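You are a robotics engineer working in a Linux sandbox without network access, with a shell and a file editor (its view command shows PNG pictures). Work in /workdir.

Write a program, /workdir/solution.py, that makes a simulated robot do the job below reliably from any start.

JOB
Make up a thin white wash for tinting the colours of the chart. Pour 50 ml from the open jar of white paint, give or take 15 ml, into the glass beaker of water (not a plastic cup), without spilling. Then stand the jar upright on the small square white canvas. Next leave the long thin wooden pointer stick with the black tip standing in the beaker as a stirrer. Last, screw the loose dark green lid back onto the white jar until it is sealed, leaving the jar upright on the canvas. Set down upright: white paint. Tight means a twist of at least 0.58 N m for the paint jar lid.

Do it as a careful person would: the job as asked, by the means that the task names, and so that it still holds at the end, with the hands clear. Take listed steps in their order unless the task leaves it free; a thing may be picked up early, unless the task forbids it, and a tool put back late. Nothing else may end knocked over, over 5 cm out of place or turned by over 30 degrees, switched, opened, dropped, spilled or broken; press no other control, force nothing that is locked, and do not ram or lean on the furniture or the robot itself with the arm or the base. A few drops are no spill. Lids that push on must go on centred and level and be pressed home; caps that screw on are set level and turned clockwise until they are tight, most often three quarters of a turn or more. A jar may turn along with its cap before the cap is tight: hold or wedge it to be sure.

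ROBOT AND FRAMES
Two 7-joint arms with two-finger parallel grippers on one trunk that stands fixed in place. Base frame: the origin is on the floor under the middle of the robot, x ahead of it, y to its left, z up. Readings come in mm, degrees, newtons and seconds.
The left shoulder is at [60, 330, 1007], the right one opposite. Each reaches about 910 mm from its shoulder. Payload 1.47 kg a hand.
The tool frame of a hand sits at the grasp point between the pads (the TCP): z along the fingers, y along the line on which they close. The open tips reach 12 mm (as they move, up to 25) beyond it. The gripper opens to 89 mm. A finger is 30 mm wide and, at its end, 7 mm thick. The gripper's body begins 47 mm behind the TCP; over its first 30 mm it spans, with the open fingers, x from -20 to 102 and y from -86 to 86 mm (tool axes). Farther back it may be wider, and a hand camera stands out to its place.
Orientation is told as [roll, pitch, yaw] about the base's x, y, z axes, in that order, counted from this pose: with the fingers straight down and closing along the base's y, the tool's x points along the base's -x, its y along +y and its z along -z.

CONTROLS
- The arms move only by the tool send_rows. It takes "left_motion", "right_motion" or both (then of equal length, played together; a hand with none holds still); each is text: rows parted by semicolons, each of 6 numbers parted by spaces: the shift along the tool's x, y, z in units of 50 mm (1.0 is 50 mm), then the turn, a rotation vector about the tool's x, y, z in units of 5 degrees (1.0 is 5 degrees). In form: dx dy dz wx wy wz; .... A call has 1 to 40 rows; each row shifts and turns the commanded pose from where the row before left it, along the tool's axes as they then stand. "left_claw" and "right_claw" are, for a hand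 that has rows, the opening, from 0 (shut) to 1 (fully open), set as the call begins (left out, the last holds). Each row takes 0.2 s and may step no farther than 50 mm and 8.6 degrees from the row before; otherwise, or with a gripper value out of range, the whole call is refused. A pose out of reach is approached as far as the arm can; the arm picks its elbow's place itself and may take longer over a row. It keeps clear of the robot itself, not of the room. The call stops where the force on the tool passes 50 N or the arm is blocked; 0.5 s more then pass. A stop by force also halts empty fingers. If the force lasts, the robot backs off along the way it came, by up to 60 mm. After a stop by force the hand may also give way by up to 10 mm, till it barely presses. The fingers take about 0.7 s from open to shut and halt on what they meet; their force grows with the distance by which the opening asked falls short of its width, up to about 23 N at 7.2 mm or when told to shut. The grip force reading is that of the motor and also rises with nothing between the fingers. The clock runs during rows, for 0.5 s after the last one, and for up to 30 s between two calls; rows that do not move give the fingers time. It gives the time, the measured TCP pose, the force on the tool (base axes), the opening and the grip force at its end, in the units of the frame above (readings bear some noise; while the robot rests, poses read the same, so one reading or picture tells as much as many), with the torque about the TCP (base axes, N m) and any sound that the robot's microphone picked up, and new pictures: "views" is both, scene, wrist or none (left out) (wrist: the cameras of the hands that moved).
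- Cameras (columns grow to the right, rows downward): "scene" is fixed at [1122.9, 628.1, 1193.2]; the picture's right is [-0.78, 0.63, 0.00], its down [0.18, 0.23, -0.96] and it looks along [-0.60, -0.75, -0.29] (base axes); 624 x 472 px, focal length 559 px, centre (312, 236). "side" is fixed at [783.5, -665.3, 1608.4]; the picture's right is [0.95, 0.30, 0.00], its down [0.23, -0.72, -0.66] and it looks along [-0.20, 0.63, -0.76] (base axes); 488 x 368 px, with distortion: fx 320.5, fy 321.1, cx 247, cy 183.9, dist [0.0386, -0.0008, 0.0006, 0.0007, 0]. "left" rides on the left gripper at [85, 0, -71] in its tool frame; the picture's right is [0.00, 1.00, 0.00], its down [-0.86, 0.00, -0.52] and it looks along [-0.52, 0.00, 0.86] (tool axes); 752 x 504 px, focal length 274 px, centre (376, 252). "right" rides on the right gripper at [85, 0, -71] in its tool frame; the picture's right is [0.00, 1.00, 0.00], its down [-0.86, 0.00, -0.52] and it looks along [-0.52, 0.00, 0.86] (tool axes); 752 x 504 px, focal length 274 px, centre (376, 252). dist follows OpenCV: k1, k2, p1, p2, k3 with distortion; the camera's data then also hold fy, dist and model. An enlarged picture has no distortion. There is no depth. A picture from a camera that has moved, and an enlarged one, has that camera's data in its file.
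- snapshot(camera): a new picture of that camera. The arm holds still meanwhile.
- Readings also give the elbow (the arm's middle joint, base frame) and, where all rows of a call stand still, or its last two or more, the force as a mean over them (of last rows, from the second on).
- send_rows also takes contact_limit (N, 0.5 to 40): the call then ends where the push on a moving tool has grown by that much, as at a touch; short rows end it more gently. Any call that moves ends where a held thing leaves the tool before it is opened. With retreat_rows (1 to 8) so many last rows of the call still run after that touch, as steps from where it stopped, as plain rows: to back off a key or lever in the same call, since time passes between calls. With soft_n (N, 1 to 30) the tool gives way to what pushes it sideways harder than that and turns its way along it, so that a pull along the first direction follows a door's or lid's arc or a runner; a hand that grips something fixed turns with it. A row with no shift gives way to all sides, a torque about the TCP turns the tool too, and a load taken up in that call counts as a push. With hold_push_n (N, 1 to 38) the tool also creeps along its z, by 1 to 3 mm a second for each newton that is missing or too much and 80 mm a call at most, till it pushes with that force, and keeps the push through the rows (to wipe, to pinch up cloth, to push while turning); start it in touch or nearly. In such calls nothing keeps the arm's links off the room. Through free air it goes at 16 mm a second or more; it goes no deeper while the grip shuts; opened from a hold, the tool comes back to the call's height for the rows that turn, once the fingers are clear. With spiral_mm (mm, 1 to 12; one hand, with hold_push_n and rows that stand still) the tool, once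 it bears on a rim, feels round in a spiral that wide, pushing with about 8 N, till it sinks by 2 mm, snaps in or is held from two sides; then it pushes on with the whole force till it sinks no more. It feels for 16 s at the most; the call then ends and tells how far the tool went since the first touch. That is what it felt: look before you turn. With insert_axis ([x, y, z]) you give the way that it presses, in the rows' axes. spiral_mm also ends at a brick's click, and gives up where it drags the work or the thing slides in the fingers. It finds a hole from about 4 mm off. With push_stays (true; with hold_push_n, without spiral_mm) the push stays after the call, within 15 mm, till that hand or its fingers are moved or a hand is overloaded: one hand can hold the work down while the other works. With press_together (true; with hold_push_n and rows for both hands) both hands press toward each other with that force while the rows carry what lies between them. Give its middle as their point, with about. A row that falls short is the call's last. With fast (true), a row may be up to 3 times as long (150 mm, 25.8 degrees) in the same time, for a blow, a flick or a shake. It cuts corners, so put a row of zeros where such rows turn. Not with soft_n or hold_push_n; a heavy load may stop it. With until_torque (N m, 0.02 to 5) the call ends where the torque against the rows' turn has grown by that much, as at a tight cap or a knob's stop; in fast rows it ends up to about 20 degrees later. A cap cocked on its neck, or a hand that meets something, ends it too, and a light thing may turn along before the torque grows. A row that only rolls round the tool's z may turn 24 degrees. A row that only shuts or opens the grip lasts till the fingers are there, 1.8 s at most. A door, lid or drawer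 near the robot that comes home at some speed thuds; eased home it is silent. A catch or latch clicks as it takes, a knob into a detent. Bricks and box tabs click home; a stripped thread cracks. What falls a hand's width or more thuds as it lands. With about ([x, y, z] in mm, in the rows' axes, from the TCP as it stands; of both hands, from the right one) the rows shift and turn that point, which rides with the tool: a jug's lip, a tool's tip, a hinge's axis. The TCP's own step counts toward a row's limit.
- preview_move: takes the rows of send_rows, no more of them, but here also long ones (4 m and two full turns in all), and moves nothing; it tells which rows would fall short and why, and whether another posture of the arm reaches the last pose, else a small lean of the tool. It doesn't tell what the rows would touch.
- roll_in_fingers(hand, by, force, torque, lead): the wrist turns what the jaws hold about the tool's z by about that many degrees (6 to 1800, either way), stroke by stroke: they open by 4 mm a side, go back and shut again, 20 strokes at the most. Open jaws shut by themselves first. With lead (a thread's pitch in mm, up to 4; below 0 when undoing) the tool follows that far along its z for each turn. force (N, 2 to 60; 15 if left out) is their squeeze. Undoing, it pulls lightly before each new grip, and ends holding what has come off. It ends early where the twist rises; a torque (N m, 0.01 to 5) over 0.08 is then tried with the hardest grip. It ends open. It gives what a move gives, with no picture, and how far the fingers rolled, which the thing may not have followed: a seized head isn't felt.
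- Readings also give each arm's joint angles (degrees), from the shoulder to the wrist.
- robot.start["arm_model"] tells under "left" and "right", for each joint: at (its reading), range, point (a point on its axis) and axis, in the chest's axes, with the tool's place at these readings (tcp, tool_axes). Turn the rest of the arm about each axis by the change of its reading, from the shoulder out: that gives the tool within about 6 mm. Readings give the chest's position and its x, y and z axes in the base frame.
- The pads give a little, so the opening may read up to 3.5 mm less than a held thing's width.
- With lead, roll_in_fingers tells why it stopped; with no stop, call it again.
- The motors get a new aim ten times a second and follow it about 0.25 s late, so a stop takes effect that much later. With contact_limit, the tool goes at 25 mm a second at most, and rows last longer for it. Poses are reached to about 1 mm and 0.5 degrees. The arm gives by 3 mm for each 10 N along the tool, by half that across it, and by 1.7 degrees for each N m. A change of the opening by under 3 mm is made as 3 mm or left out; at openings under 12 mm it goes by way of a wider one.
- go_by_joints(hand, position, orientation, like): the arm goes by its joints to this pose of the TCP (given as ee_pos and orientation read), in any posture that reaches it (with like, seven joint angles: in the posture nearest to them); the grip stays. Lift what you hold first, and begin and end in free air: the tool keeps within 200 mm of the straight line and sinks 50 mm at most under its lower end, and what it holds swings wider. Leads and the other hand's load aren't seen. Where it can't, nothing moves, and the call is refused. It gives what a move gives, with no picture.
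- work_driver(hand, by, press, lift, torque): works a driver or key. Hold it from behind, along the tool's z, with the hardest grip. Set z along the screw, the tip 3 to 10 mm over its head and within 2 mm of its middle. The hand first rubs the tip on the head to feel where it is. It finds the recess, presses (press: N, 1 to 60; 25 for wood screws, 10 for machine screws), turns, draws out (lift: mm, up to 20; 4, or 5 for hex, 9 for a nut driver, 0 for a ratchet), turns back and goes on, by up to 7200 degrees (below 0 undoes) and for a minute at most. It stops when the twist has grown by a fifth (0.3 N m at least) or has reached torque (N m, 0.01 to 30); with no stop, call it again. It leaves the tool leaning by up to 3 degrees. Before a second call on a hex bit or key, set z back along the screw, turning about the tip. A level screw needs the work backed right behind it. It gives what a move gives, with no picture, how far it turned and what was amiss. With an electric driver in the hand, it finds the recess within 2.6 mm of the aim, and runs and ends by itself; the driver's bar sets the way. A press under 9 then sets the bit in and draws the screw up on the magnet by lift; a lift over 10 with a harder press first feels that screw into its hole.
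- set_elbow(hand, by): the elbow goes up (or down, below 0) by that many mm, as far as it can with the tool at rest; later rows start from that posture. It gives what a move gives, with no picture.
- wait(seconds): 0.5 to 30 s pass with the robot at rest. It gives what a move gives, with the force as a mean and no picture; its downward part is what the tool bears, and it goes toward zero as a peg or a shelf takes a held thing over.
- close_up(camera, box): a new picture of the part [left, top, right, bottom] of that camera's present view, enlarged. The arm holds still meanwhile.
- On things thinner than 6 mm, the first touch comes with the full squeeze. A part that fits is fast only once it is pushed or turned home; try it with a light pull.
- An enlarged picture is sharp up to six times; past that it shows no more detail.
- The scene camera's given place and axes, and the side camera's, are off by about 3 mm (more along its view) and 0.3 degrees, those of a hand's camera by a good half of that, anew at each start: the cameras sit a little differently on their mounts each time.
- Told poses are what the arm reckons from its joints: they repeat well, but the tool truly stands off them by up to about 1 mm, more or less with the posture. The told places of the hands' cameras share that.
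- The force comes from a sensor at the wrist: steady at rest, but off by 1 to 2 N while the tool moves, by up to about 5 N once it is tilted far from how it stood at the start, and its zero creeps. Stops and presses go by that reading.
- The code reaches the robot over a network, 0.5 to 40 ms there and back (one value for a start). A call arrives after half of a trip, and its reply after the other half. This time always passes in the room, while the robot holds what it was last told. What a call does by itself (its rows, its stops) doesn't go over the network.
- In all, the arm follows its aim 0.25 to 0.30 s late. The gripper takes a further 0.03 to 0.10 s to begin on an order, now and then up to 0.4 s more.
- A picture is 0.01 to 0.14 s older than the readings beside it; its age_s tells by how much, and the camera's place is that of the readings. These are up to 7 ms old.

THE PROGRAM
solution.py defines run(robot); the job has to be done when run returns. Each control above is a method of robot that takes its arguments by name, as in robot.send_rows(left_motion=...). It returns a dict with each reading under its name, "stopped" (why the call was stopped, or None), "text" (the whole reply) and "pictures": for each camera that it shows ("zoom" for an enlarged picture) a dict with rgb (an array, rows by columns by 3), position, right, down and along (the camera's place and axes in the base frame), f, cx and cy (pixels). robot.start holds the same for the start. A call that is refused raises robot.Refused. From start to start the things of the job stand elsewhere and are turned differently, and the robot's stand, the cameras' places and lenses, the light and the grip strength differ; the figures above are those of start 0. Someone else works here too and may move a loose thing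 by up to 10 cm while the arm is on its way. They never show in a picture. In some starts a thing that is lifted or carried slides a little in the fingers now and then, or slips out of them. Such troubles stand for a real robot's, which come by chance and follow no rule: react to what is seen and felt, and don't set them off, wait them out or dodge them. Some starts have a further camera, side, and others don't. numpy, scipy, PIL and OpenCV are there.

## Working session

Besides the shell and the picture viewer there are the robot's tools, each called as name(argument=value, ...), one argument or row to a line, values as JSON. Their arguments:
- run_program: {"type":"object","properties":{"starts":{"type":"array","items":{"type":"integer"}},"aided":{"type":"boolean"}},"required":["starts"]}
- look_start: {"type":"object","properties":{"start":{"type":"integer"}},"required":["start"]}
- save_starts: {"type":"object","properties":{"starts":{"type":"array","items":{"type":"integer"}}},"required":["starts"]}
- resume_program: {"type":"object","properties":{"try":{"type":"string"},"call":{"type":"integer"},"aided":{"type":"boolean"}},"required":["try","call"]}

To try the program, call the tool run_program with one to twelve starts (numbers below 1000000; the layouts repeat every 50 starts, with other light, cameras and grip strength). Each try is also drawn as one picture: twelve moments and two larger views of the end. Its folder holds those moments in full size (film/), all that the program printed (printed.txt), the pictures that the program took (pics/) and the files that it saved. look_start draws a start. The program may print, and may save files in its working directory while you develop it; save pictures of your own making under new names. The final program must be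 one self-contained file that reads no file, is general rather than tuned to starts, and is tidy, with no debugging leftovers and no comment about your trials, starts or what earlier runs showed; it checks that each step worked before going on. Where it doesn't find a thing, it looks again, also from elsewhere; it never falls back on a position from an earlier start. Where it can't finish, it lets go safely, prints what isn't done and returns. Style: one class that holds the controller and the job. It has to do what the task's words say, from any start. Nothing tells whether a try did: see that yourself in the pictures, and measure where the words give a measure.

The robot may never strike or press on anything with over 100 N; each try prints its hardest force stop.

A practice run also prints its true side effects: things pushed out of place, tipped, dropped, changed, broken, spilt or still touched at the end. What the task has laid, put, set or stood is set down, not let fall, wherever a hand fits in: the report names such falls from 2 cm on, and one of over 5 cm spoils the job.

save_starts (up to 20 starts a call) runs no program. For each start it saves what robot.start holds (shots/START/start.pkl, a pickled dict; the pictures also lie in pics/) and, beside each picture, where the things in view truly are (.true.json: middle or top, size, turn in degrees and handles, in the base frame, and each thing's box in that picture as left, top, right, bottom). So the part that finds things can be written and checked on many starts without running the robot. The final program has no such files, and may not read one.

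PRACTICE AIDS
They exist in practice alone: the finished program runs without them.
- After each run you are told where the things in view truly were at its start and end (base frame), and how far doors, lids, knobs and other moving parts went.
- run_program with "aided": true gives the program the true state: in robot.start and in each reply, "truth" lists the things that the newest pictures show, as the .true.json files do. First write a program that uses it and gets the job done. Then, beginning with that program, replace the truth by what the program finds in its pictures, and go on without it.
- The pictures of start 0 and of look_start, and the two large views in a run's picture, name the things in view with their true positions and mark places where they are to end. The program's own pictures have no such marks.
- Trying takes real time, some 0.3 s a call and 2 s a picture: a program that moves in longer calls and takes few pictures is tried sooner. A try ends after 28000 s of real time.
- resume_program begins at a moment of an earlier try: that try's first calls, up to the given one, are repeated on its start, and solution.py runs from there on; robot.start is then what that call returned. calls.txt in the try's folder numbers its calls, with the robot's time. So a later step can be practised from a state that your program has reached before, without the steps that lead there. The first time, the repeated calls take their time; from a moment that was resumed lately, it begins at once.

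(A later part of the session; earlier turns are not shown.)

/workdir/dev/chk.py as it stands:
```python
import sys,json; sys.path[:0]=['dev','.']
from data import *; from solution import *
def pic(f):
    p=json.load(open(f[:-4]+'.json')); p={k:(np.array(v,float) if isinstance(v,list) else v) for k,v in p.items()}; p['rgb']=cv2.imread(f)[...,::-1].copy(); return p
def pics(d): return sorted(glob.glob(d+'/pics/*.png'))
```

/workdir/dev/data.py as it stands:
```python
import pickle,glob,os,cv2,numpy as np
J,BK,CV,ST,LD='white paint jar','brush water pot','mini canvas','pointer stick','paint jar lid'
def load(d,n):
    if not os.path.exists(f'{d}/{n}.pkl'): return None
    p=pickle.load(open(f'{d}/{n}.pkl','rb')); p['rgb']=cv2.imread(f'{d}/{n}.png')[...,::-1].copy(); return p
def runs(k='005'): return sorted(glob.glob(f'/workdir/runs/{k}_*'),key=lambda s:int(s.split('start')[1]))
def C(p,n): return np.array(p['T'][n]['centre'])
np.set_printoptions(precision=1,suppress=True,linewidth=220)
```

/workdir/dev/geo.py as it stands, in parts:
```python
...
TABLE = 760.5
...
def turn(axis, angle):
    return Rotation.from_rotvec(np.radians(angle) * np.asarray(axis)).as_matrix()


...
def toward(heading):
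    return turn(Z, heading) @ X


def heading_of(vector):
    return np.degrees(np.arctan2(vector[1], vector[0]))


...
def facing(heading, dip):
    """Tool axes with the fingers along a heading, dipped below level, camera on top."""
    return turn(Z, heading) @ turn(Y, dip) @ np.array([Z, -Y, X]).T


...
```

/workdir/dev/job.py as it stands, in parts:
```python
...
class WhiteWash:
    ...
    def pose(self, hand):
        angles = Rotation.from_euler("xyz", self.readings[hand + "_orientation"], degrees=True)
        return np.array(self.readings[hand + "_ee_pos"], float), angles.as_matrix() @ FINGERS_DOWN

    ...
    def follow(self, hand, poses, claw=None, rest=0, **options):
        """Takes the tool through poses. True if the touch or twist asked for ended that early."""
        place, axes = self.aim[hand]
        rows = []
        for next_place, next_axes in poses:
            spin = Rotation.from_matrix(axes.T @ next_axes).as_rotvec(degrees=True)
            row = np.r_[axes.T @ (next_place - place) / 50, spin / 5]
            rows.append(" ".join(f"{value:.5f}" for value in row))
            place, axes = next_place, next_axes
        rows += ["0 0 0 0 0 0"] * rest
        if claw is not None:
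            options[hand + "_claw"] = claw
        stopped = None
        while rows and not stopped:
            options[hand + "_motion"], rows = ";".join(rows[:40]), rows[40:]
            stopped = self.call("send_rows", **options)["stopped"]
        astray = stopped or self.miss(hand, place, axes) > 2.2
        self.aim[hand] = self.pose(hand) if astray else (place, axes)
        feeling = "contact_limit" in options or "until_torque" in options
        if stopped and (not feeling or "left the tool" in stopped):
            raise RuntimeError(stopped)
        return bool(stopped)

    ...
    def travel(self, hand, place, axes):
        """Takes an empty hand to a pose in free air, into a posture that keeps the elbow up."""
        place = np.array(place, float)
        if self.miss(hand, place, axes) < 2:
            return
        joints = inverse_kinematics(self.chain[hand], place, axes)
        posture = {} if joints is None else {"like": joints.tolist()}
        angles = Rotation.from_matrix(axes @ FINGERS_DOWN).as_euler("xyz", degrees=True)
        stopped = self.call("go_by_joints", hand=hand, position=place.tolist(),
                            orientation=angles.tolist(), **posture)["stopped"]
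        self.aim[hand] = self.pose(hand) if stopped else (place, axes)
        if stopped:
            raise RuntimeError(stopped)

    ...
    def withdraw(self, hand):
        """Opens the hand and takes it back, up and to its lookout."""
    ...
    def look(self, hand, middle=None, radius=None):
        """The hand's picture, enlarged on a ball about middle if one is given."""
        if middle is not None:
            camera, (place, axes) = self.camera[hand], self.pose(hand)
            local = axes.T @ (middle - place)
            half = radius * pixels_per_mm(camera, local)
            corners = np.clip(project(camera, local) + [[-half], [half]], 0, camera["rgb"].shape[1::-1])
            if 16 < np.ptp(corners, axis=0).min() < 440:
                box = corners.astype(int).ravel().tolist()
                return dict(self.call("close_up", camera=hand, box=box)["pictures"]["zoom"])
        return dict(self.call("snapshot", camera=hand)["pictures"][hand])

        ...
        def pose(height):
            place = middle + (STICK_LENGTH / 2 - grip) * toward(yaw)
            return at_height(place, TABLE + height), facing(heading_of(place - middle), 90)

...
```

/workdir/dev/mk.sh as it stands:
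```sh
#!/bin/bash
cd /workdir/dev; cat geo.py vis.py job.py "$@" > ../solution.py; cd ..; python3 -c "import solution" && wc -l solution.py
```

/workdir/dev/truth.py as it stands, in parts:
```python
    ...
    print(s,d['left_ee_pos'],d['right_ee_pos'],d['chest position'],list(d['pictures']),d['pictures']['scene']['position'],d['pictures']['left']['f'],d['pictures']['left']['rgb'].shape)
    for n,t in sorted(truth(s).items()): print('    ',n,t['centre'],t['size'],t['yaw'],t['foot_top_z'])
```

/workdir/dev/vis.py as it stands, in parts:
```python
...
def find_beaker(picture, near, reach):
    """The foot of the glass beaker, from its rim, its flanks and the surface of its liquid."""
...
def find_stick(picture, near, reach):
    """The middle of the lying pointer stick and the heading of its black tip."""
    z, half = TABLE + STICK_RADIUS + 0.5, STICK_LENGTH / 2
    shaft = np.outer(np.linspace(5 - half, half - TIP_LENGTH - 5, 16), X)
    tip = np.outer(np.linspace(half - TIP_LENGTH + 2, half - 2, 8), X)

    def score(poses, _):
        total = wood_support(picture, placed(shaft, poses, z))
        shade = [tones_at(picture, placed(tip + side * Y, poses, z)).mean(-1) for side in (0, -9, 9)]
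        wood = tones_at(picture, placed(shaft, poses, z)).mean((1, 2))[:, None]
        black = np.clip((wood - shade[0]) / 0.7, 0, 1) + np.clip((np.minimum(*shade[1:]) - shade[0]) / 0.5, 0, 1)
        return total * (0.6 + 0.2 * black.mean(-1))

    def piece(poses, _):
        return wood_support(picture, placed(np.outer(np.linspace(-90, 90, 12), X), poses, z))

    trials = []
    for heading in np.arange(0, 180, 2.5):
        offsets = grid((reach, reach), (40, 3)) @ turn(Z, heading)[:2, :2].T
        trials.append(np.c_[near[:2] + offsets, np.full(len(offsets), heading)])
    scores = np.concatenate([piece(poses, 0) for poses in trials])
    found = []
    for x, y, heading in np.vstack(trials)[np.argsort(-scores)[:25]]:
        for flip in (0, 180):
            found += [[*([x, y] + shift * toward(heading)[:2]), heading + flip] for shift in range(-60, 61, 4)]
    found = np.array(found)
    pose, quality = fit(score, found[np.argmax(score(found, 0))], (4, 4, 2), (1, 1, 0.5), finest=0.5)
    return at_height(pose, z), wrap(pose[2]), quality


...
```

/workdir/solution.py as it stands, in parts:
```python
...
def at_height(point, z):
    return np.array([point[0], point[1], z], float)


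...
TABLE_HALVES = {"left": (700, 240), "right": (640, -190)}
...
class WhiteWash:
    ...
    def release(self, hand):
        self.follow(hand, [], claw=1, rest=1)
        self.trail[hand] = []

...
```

```bash
cd /workdir; cat dev/lv2.py; python3 dev/lv2.py 032; awk '{printf "%s ", $0} END {print ""}' runs/032_start235/calls.txt | sed 's/send_rows/r/g; s/go_by_joints/g/g; s/close_up/c/g; s/snapshot/p/g; s/ s / /g' | cut -c1250-2150;  awk '{printf "%s ", $0} END {print ""}' runs/032_start234/calls.txt | sed 's/send_rows/r/g; s/go_by_joints/g/g; s/close_up/c/g; s/snapshot/p/g; s/ s / /g' | cut -c1250-2150
```

```text
import sys; sys.path[:0]=['dev','.']
from chk import *
cols=[]
for d in runs(sys.argv[1]):
    s=d.split('start')[1]
    if len(sys.argv)>2 and s not in sys.argv[2:]: continue
    fs=[f for f in pics(d) if 'zoom' in f]; js=[json.load(open(f[:-4]+'.json')) for f in fs]
    P=np.array([j['position'] for j in js]); near=(np.linalg.norm(P[:,None]-P,axis=-1)<1.5)&(P[:,2]<960)
    idx=np.where(near[np.argmax(near.sum(1))])[0]
    if len(idx)<6: continue
    ps=[pic(fs[i]) for i in idx][1:]; b=ps[0]
    h,w=b['rgb'].shape[:2]; ray=b['along']+b['right']*(w/2-b['cx'])/b['f']+b['down']*(h/2-b['cy'])/b['f']
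    c=b['position']+ray*(TABLE+63-b['position'][2])/ray[2]
    rim=fit_rim(b,at_height(c,TABLE)); w0=read_level(b,None,rim,28,52)
    ls=[read_level(p,b,rim,w0-1,w0+24) for p in ps[1:]]
    print(s,'water',w0,[round((l-w0)*ML_PER_MM) for l in ls])
    col=[]
    for p,lv in ((b,w0),(ps[-1],ls[-1])):
        im=p['rgb'][...,::-1].copy()
        for u in project(p,rim+(lv-94)*Z+circle(32.85,16)): cv2.circle(im,tuple(np.round(u).astype(int)),1,(0,0,255),-1)
        c=project(p,rim-50*Z).astype(int); im=np.pad(im,((200,200),(200,200),(0,0)))[c[1]+40:c[1]+360,c[0]+60:c[0]+340].copy()
        cv2.putText(im,f'{s} {lv}',(4,14),0,.5,(0,255,255),1); col.append(im)
    cols.append(np.vstack(col))
while len(cols)%5 and len(cols)>5: cols.append(0*cols[0])
cv2.imwrite('v/a.png',np.vstack([np.hstack(cols[i:i+5]) for i in range(0,len(cols),5)]))
233 water 41.25 [1, 1, 1, 1, 6, 8, 16, 31, 42, 50, 51]
234 water 41.0 [1, 1, 0, 1, 0, 7, 10, 17, 30, 42, 49, 51]
235 water 39.75 [0, 0, 0, 1, 1, 6, 8, 15, 27, 41, 52, 58]
236 water 40.75 [0, 0, 0, 6, 13, 22, 37, 47, 53]
237 water 40.5 [0, 1, 1, 1, 1, 1, 5, 13, 25, 36, 47, 53]
238 water 41.0 [1, 1, 1, 0, 0, 7, 14, 22, 32, 44, 50]
239 water 39.75 [0, 0, 1, 0, 1, 8, 14, 25, 38, 47, 47]
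240 water 40.5 [1, 1, 1, 1, 1, 5, 14, 24, 34, 46, 53]
241 water 40.25 [1, 1, 1, 1, 1, 5, 8, 14, 29, 40, 50, 53]
242 water 40.0 [1, 1, 1, 0, 7, 11, 22, 34, 46, 52]
243 water 39.0 [1, 0, 0, 0, 10, 12, 16, 28, 43, 53, 57]
244 water 39.5 [0, 0, 0, 0, 0, 9, 11, 19, 30, 42, 50, 49]
5 g 121 151.5 c 122 152.7 c 123 157.2 g 124 157.2 p 125 158.8 r 126 158.8 p 127 160.4 r 128 162.2 r 129 163.0 r 130 164.2 r 131 166.5 r 132 170.9 r 133 175.3 r 134 179.5 r 135 179.5 c 136 181.7 r 137 184.9 r 138 185.7 r 139 192.9 r 140 197.9 r 141 201.8 r 142 203.4 r 143 205.2 r 144 206.7 r 145 208.1 r 146 211.0 g 147 214.1 g 148 214.2 c 149 217.4 g 150 217.4 c 151 217.7 c 152 218.3 c 153 218.8 c 154 219.2 c 155 222.1 g 156 222.1 c 157 222.3 c 158 224.4 r 159 226.8 r 160 228.5 r 161 229.5 r 162 233.7 r 163 235.4 r 164 238.4 r 165 240.3 r 166 242.3 r 167 246.1 r 168 246.1 p 169 248.0 r 170 248.9 r 171 251.8 r 172 253.0 r 173 258.0 r 174 259.4 r 175 260.8 r 176 261.5 r 177 263.6 g 178 263.7 p 179 264.6 r 180 267.0 r 181 268.5 r 182 272.2 g 183 273.6 r 184 275.7 r 185 277.2 r 186 282.2 r 187 283.4 r 188 284.6 r 189 285.7 r 190 286.9 r 191 288.1 r 192 289.3 r 193 290.4 r 194 291.2 r 195 292.6
2 g 121 152.2 c 122 153.4 c 123 157.9 g 124 157.9 p 125 159.5 r 126 159.6 p 127 161.1 r 128 162.9 r 129 163.7 r 130 164.9 r 131 167.3 r 132 171.7 r 133 176.1 r 134 180.2 r 135 180.3 c 136 182.5 r 137 185.5 r 138 192.7 r 139 198.0 r 140 201.9 r 141 203.5 r 142 204.9 r 143 206.3 r 144 207.6 r 145 210.6 g 146 213.7 g 147 213.7 c 148 216.9 g 149 217.0 c 150 217.2 c 151 217.9 c 152 218.4 c 153 218.8 c 154 221.8 g 155 221.9 c 156 222.2 c 157 224.2 r 158 226.6 r 159 228.6 r 160 229.8 r 161 233.8 r 162 235.5 r 163 238.5 r 164 240.3 r 165 242.1 r 166 245.4 r 167 245.5 p 168 247.4 r 169 248.4 r 170 251.7 r 171 252.8 r 172 257.8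 r 173 259.2 r 174 260.6 r 175 261.4 r 176 263.5 g 177 263.5 p 178 264.7 r 179 267.1 r 180 268.8 r 181 272.4 g 182 273.7 r 183 275.9 r 184 277.6 r 185 283.0 r 186 284.2 r 187 285.4 r 188 286.6 r 189 287.7 r 190 289.5 r 191 290.7 r 192 291.8 r 193 293.0 r 194 293.8 r 195 295.4
```

View /workdir/v/a.png

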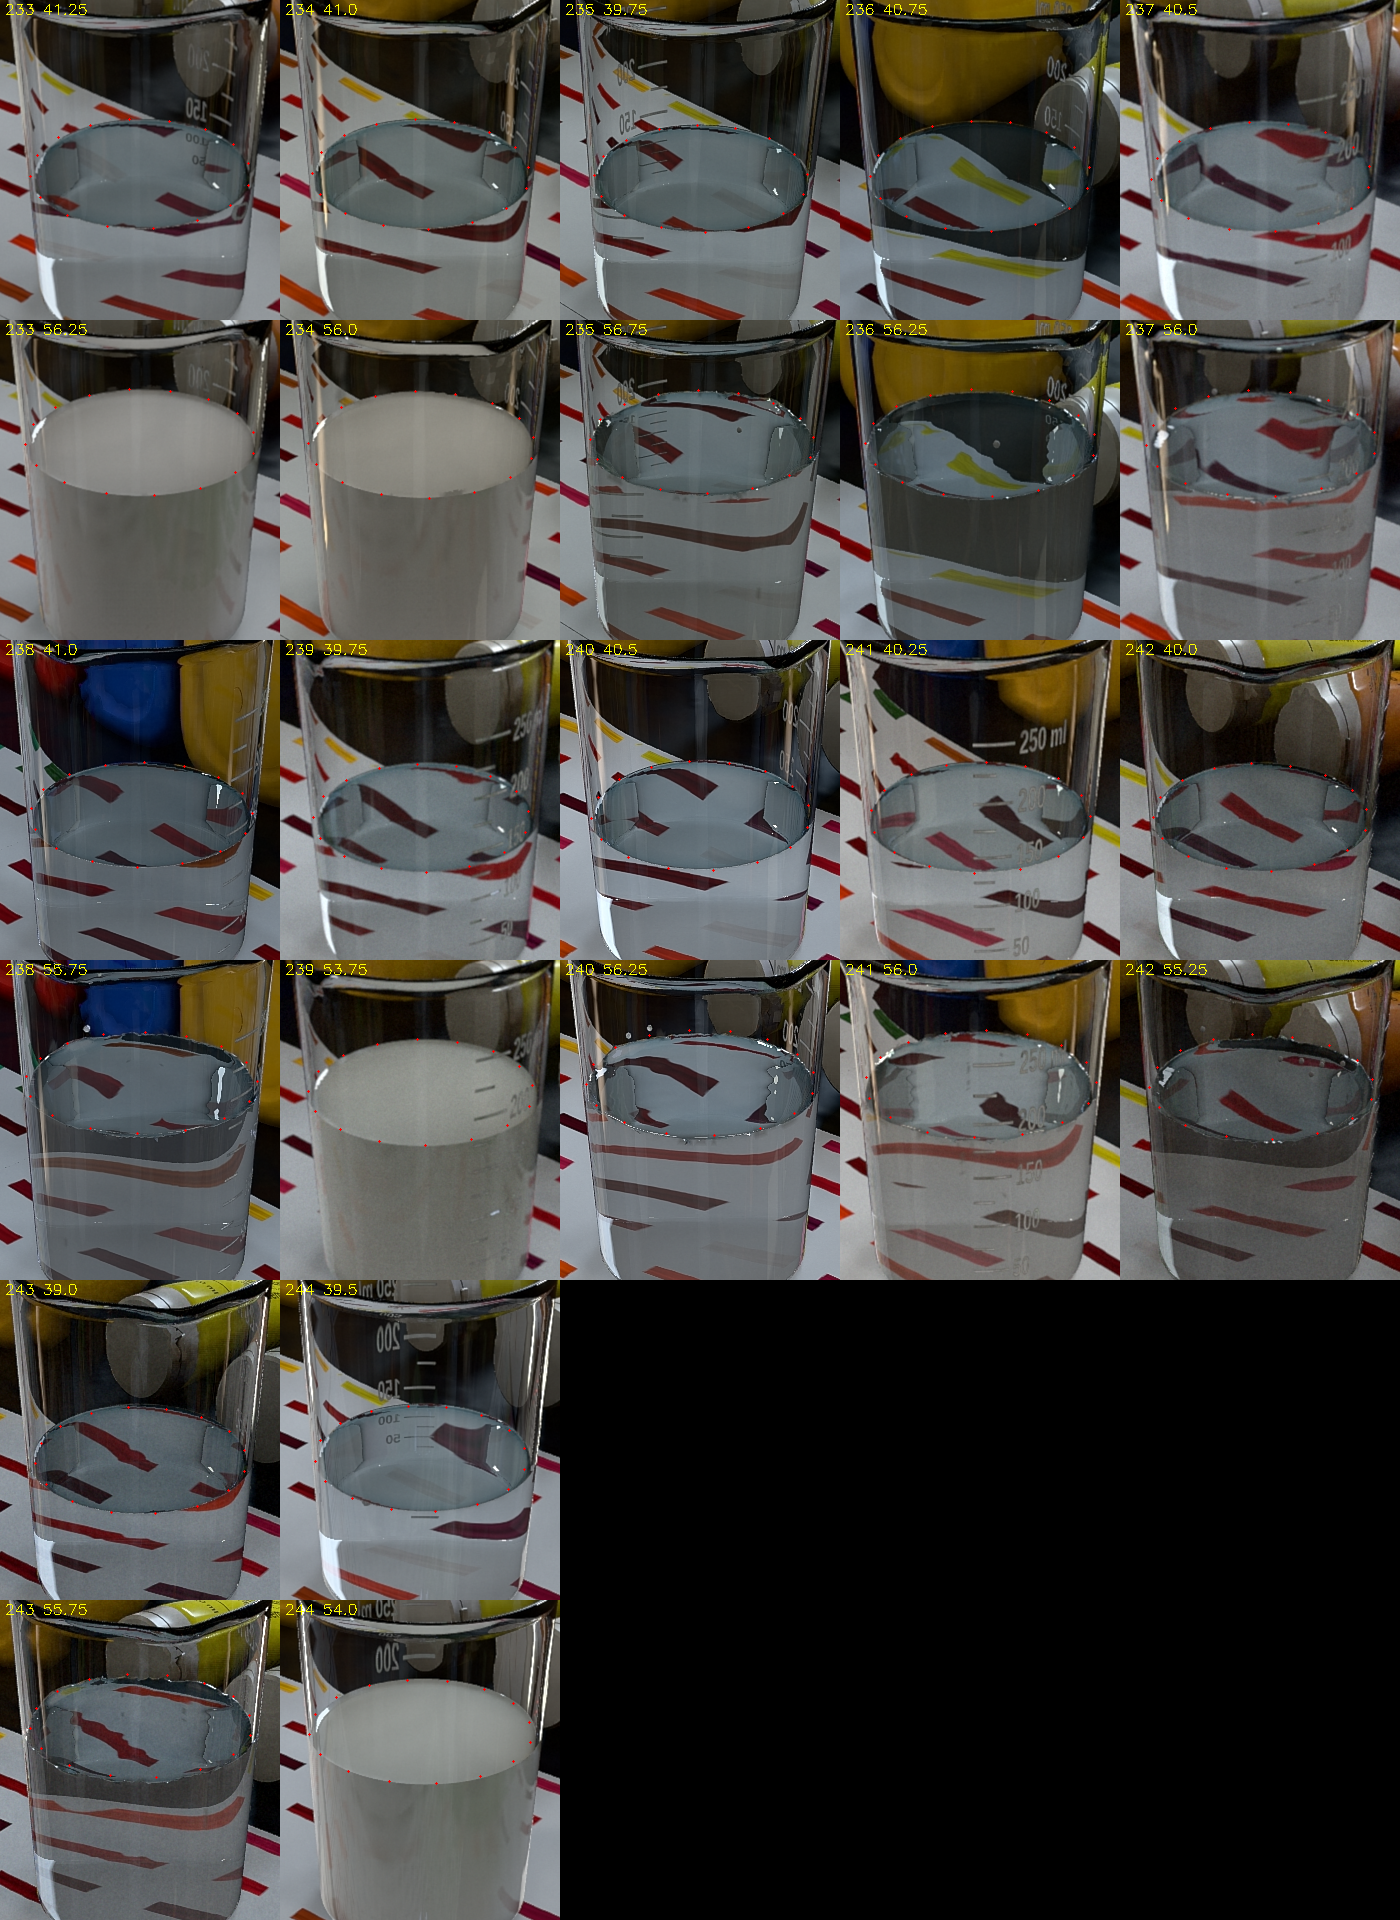

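View /workdir/runs/032_start235/film.png

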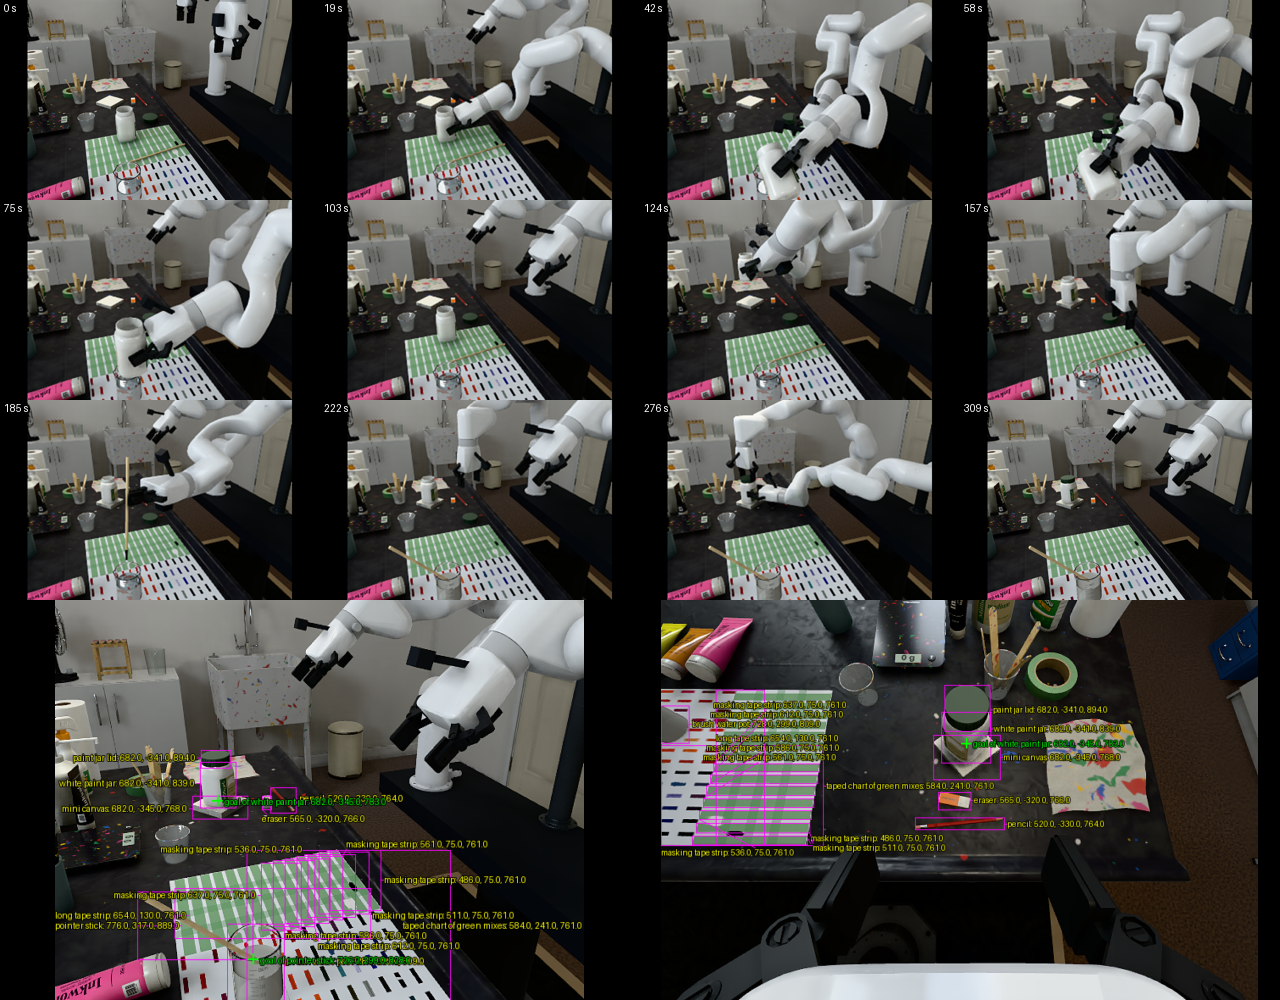

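```bash
cd /workdir; python3 - <<'E'
exec(open('dev/chk.py').read())
for f in pics('runs/032_start235')[-22:]:
    P=pic(f)
    if P['position'][1]>0 and 'zoom' in f: print(f,P['position'],find_beaker(P,np.array([728,299,TABLE]),24))
E
grep -n "close_up" runs/032_start235/calls.txt | tail -16 | tr '\n' ' '
```

```text
runs/032_start235/pics/136_zoom.png [ 479.7  250.3 1190.8] (array([722. , 300. , 760.5]), 0.0, 0.5382957458496094)
runs/032_start235/pics/138_zoom.png [ 520.7  249.9 1189. ] (array([725. , 301. , 760.5]), 0.0, 0.5297287106513977)
runs/032_start235/pics/144_zoom.png [ 479.5  250.3 1190.3] (array([722. , 300. , 760.5]), 0.0, 0.5300630331039429)
runs/032_start235/pics/145_zoom.png [ 479.6  250.3 1190.3] (array([723. , 300. , 760.5]), 0.0, 0.45821771025657654)
runs/032_start235/pics/161_zoom.png [ 463.5   47.7 1036.9] (array([727. , 302. , 760.5]), 0.0, 0.49259433150291443)
runs/032_start235/pics/177_zoom.png [ 521.1  249.8 1189. ] (array([725. , 301. , 760.5]), 0.0, 0.5094877481460571)
119:119 149.0 s close_up 121:121 151.5 s close_up 122:122 152.7 s close_up 135:135 179.5 s close_up 148:148 214.2 s close_up 150:150 217.4 s close_up 151:151 217.7 s close_up 152:152 218.3 s close_up 153:153 218.8 s close_up 154:154 219.2 s close_up 156:156 222.1 s close_up 157:157 222.3 s close_up 205:205 307.7 s close_up 206:206 307.9 s close_up 207:207 308.4 s close_up 208:208 308.6 s close_up 
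```

```bash
cd /workdir; cat > dev/p9.py <<'E'

def plan(w):
    def rep(tag):
        r=w.robot.snapshot(camera='scene'); p,R=w.pose('left')
        for x in r['truth']:
            if x['name']=='pointer stick': print(tag,round(w.readings['t'],1),np.round(p,1),'in tool',np.round(R.T@(np.array(x['centre'])-p),1),x['centre'],x.get('foot_top_z'),x.get('tilt'),w.readings['left_wrist_force'])
    beaker=np.array([727,302,TABLE]); heading=heading_of(np.array([722.5,300,0])-w.shoulder['left'])+25
    axes=facing(heading,-5); foot = beaker - 16 * toward(heading)
    rep('touch')
    grip = w.aim["left"][0] + 3 * Z - foot
    leans = [turn(toward(heading + 90), angle) for angle in range(2, 27, 2)]
    print(w.follow("left", [(foot + lean @ grip, lean @ axes) for lean in leans], contact_limit=4))
    rep('leaned')
    w.follow("left", [], claw=0.4, rest=3); rep('opened')
    w.withdraw('left'); rep('away')
E
bash dev/mk.sh dbg.py p9.py
```

```text
1310 solution.py
```

resume_program(
  try="032_start235",
  call=140,
  aided=true,
)

```text
start 235: the program ran to its end; ended at 211 s after 12 calls; force stops 0; side effects: none; picture: runs/033_start235/film.png
truly, at the start (base frame, mm): white paint jar middle [670.0, 0.0, 824.0], turned -90.0 degrees; brush water pot middle [728.0, 299.0, 809.0], turned 173.0 degrees; mini canvas middle [682.0, -345.0, 768.0], turned 39.0 degrees; pointer stick middle [606.0, 144.0, 765.0], turned 8.0 degrees; masking tape strip middle [486.0, 75.0, 761.0], turned -90.0 degrees; masking tape strip middle [511.0, 75.0, 761.0], turned -90.0 degrees; masking tape strip middle [536.0, 75.0, 761.0], turned -90.0 degrees; masking tape strip middle [561.0, 75.0, 761.0], turned -90.0 degrees; taped chart of green mixes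 middle [584.0, 241.0, 761.0], turned -90.0 degrees; masking tape strip middle [586.0, 75.0, 761.0], turned -90.0 degrees; masking tape strip middle [612.0, 75.0, 761.0], turned -90.0 degrees; paint jar lid middle [540.0, -100.0, 771.0], turned -90.0 degrees
truly, at the end (base frame, mm): white paint jar middle [681.0, -341.0, 839.0], turned -128.0 degrees; brush water pot middle [728.0, 299.0, 809.0], turned 173.0 degrees; mini canvas middle [682.0, -345.0, 768.0], turned 39.0 degrees; pointer stick middle [772.0, 295.0, 879.0], turned -179.0 degrees; pencil middle [520.0, -330.0, 764.0], turned -84.0 degrees; eraser middle [565.0, -320.0, 766.0], turned -102.0 degrees; taped chart of green mixes middle [584.0, 241.0, 761.0], turned -90.0 degrees; masking tape strip middle [486.0, 75.0, 761.0], turned -90.0 degrees; masking tape strip middle [511.0, 75.0, 761.0], turned -90.0 degrees; masking tape strip middle [536.0, 75.0, 761.0], turned -90.0 degrees; masking tape strip middle [561.0, 75.0, 761.0], turned -90.0 degrees; masking tape strip middle [586.0, 75.0, 761.0], turned -90.0 degrees; long tape strip middle [654.0, 130.0, 761.0], turned -90.0 degrees; masking tape strip middle [612.0, 75.0, 761.0], turned -90.0 degrees; paint jar lid middle [540.0, -100.0, 771.0], turned -90.0 degrees; masking tape strip middle [637.0, 75.0, 761.0], turned -90.0 degrees
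truly, parts that move: ochre tube lid turns from 0 (shut) to 150 (open) degrees: -0 at the start, -0 to -0 on the way, -0 at the end; lemon tube lid turns from 0 (shut) to 150 (open) degrees: -0 at the start, -0 to -0 on the way, -0 at the end; magenta tube lid turns from 0 (shut) to 150 (open) degrees: 0 at the start, 0 to 0 on the way, 0 at the end; paint scale tare button slides from 0 (shut) to 2 (open) mm: -0 at the start, -0 to -0 on the way, -0 at the end
touch 197.9 [679.7 281.2 932.3] in tool [-35.4   1.1  22.9] [704.0, 290.0, 899.0] [765.0, 1033.0] 95 [-0.4, 0.1, 1.0]
False
leaned 202.0 [753.2 312.2 932.9] in tool [-35.2   0.4  22.4] [761.0, 315.0, 892.0] [766.0, 1018.0] 69 [-0.3, -0.1, 0.4]
opened 203.6 [753.2 311.7 933. ] in tool [-46.5  22.7  29.6] [772.0, 295.0, 879.0] [765.0, 993.0] 57 [-0.3, -0.2, 0.7]
away 211.3 [ 470.2  249.9 1079.7] in tool [ 72.7 -46.3 354.9] [772.0, 295.0, 879.0] [765.0, 993.0] 57 [-0.2, -0.1, 0.3]
```

```bash
cd /workdir; cp dev/final_v7.py solution.py; python3 - <<'E'
exec(open('dev/chk.py').read())
d='runs/032_start235/pics/'
a=find_beaker(pic(d+'136_zoom.png'),at_height(TABLE_HALVES['left'],TABLE),200)[0]
print([os.path.basename(f) for f in pics('runs/032_start235')][-28:])
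fs=pics('runs/032_start235'); i=fs.index(d+'136_zoom.png')
a=find_beaker(pic(fs[i-1]),at_height(TABLE_HALVES['left'],TABLE),200)[0]
b=find_beaker(pic(fs[i]),a,70)[0]; c=find_beaker(pic(d+'161_zoom.png'),b,24)[0]; print(a,b,c)
s=open('dev/p9.py').read()
s=s.replace('np.array([727,302,TABLE])',f'np.array({c.tolist()})').replace('np.array([722.5,300,0])',f'np.array({b.tolist()})').replace("    rep('touch')\n","").replace("    rep('leaned')\n","").replace("w.withdraw('left')","w.release('left'); rep('wide'); w.release=lambda h:None; w.withdraw('left')")
open('dev/p9.py','w').write(s)
E
bash dev/mk.sh dbg.py p9.py
```

```text
['118_right.png', '122_right.png', '123_zoom.png', '125_zoom.png', '134_zoom.png', '135_zoom.png', '136_zoom.png', '138_zoom.png', '142_zoom.png', '144_zoom.png', '145_zoom.png', '148_left.png', '150_left.png', '161_zoom.png', '177_zoom.png', '179_zoom.png', '180_zoom.png', '181_zoom.png', '182_zoom.png', '183_zoom.png', '185_zoom.png', '186_zoom.png', '199_right.png', '211_right.png', '241_zoom.png', '242_zoom.png', '243_zoom.png', '244_zoom.png']
[722.  300.  760.5] [722.  300.  760.5] [727.  302.  760.5]
1308 solution.py
```

resume_program(
  try="032_start235",
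  call=140,
  aided=true,
)

```text
start 235: the program ran to its end; ended at 211 s after 11 calls; force stops 0; side effects: none; picture: runs/034_start235/film.png
truly, at the start (base frame, mm): white paint jar middle [670.0, 0.0, 824.0], turned -90.0 degrees; brush water pot middle [728.0, 299.0, 809.0], turned 173.0 degrees; mini canvas middle [682.0, -345.0, 768.0], turned 39.0 degrees; pointer stick middle [606.0, 144.0, 765.0], turned 8.0 degrees; masking tape strip middle [486.0, 75.0, 761.0], turned -90.0 degrees; masking tape strip middle [511.0, 75.0, 761.0], turned -90.0 degrees; masking tape strip middle [536.0, 75.0, 761.0], turned -90.0 degrees; masking tape strip middle [561.0, 75.0, 761.0], turned -90.0 degrees; taped chart of green mixes middle [584.0, 241.0, 761.0], turned -90.0 degrees; masking tape strip middle [586.0, 75.0, 761.0], turned -90.0 degrees; masking tape strip middle [612.0, 75.0, 761.0], turned -90.0 degrees; paint jar lid middle [540.0, -100.0, 771.0], turned -90.0 degrees
truly, at the end (base frame, mm): white paint jar middle [681.0, -341.0, 839.0], turned -128.0 degrees; brush water pot middle [728.0, 299.0, 809.0], turned 173.0 degrees; mini canvas middle [682.0, -345.0, 768.0], turned 39.0 degrees; pointer stick middle [772.0, 296.0, 879.0], turned -178.0 degrees; pencil middle [520.0, -330.0, 764.0], turned -84.0 degrees; eraser middle [565.0, -320.0, 766.0], turned -102.0 degrees; taped chart of green mixes middle [584.0, 241.0, 761.0], turned -90.0 degrees; masking tape strip middle [486.0, 75.0, 761.0], turned -90.0 degrees; masking tape strip middle [511.0, 75.0, 761.0], turned -90.0 degrees; masking tape strip middle [536.0, 75.0, 761.0], turned -90.0 degrees; masking tape strip middle [561.0, 75.0, 761.0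], turned -90.0 degrees; masking tape strip middle [586.0, 75.0, 761.0], turned -90.0 degrees; long tape strip middle [654.0, 130.0, 761.0], turned -90.0 degrees; masking tape strip middle [612.0, 75.0, 761.0], turned -90.0 degrees; paint jar lid middle [540.0, -100.0, 771.0], turned -90.0 degrees; masking tape strip middle [637.0, 75.0, 761.0], turned -90.0 degrees
truly, parts that move: magenta tube lid turns from 0 (shut) to 150 (open) degrees: 0 at the start, 0 to 0 on the way, 0 at the end; ochre tube lid turns from 0 (shut) to 150 (open) degrees: -0 at the start, -0 to -0 on the way, -0 at the end; lemon tube lid turns from 0 (shut) to 150 (open) degrees: -0 at the start, -0 to -0 on the way, -0 at the end
False
opened 203.5 [753.2 312.  933.2] in tool [-46.6  21.9  30. ] [772.0, 296.0, 879.0] [765.0, 994.0] 58 [-0.2, -0.2, 0.6]
wide 204.7 [753.3 312.  933.2] in tool [-46.6  21.8  29.9] [772.0, 296.0, 879.0] [765.0, 994.0] 58 [-0.3, -0.2, 0.5]
away 210.5 [ 470.1  250.4 1079.9] in tool [ 72.1 -44.5 355.5] [772.0, 296.0, 879.0] [765.0, 994.0] 58 [-0.2, -0.2, 0.5]
```

```bash
cd /workdir; bash dev/mk.sh; cmp solution.py dev/final_v7.py && cmp solution.py runs/032_start233/solution.py && echo same
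```

```text
1225 solution.py
same
```

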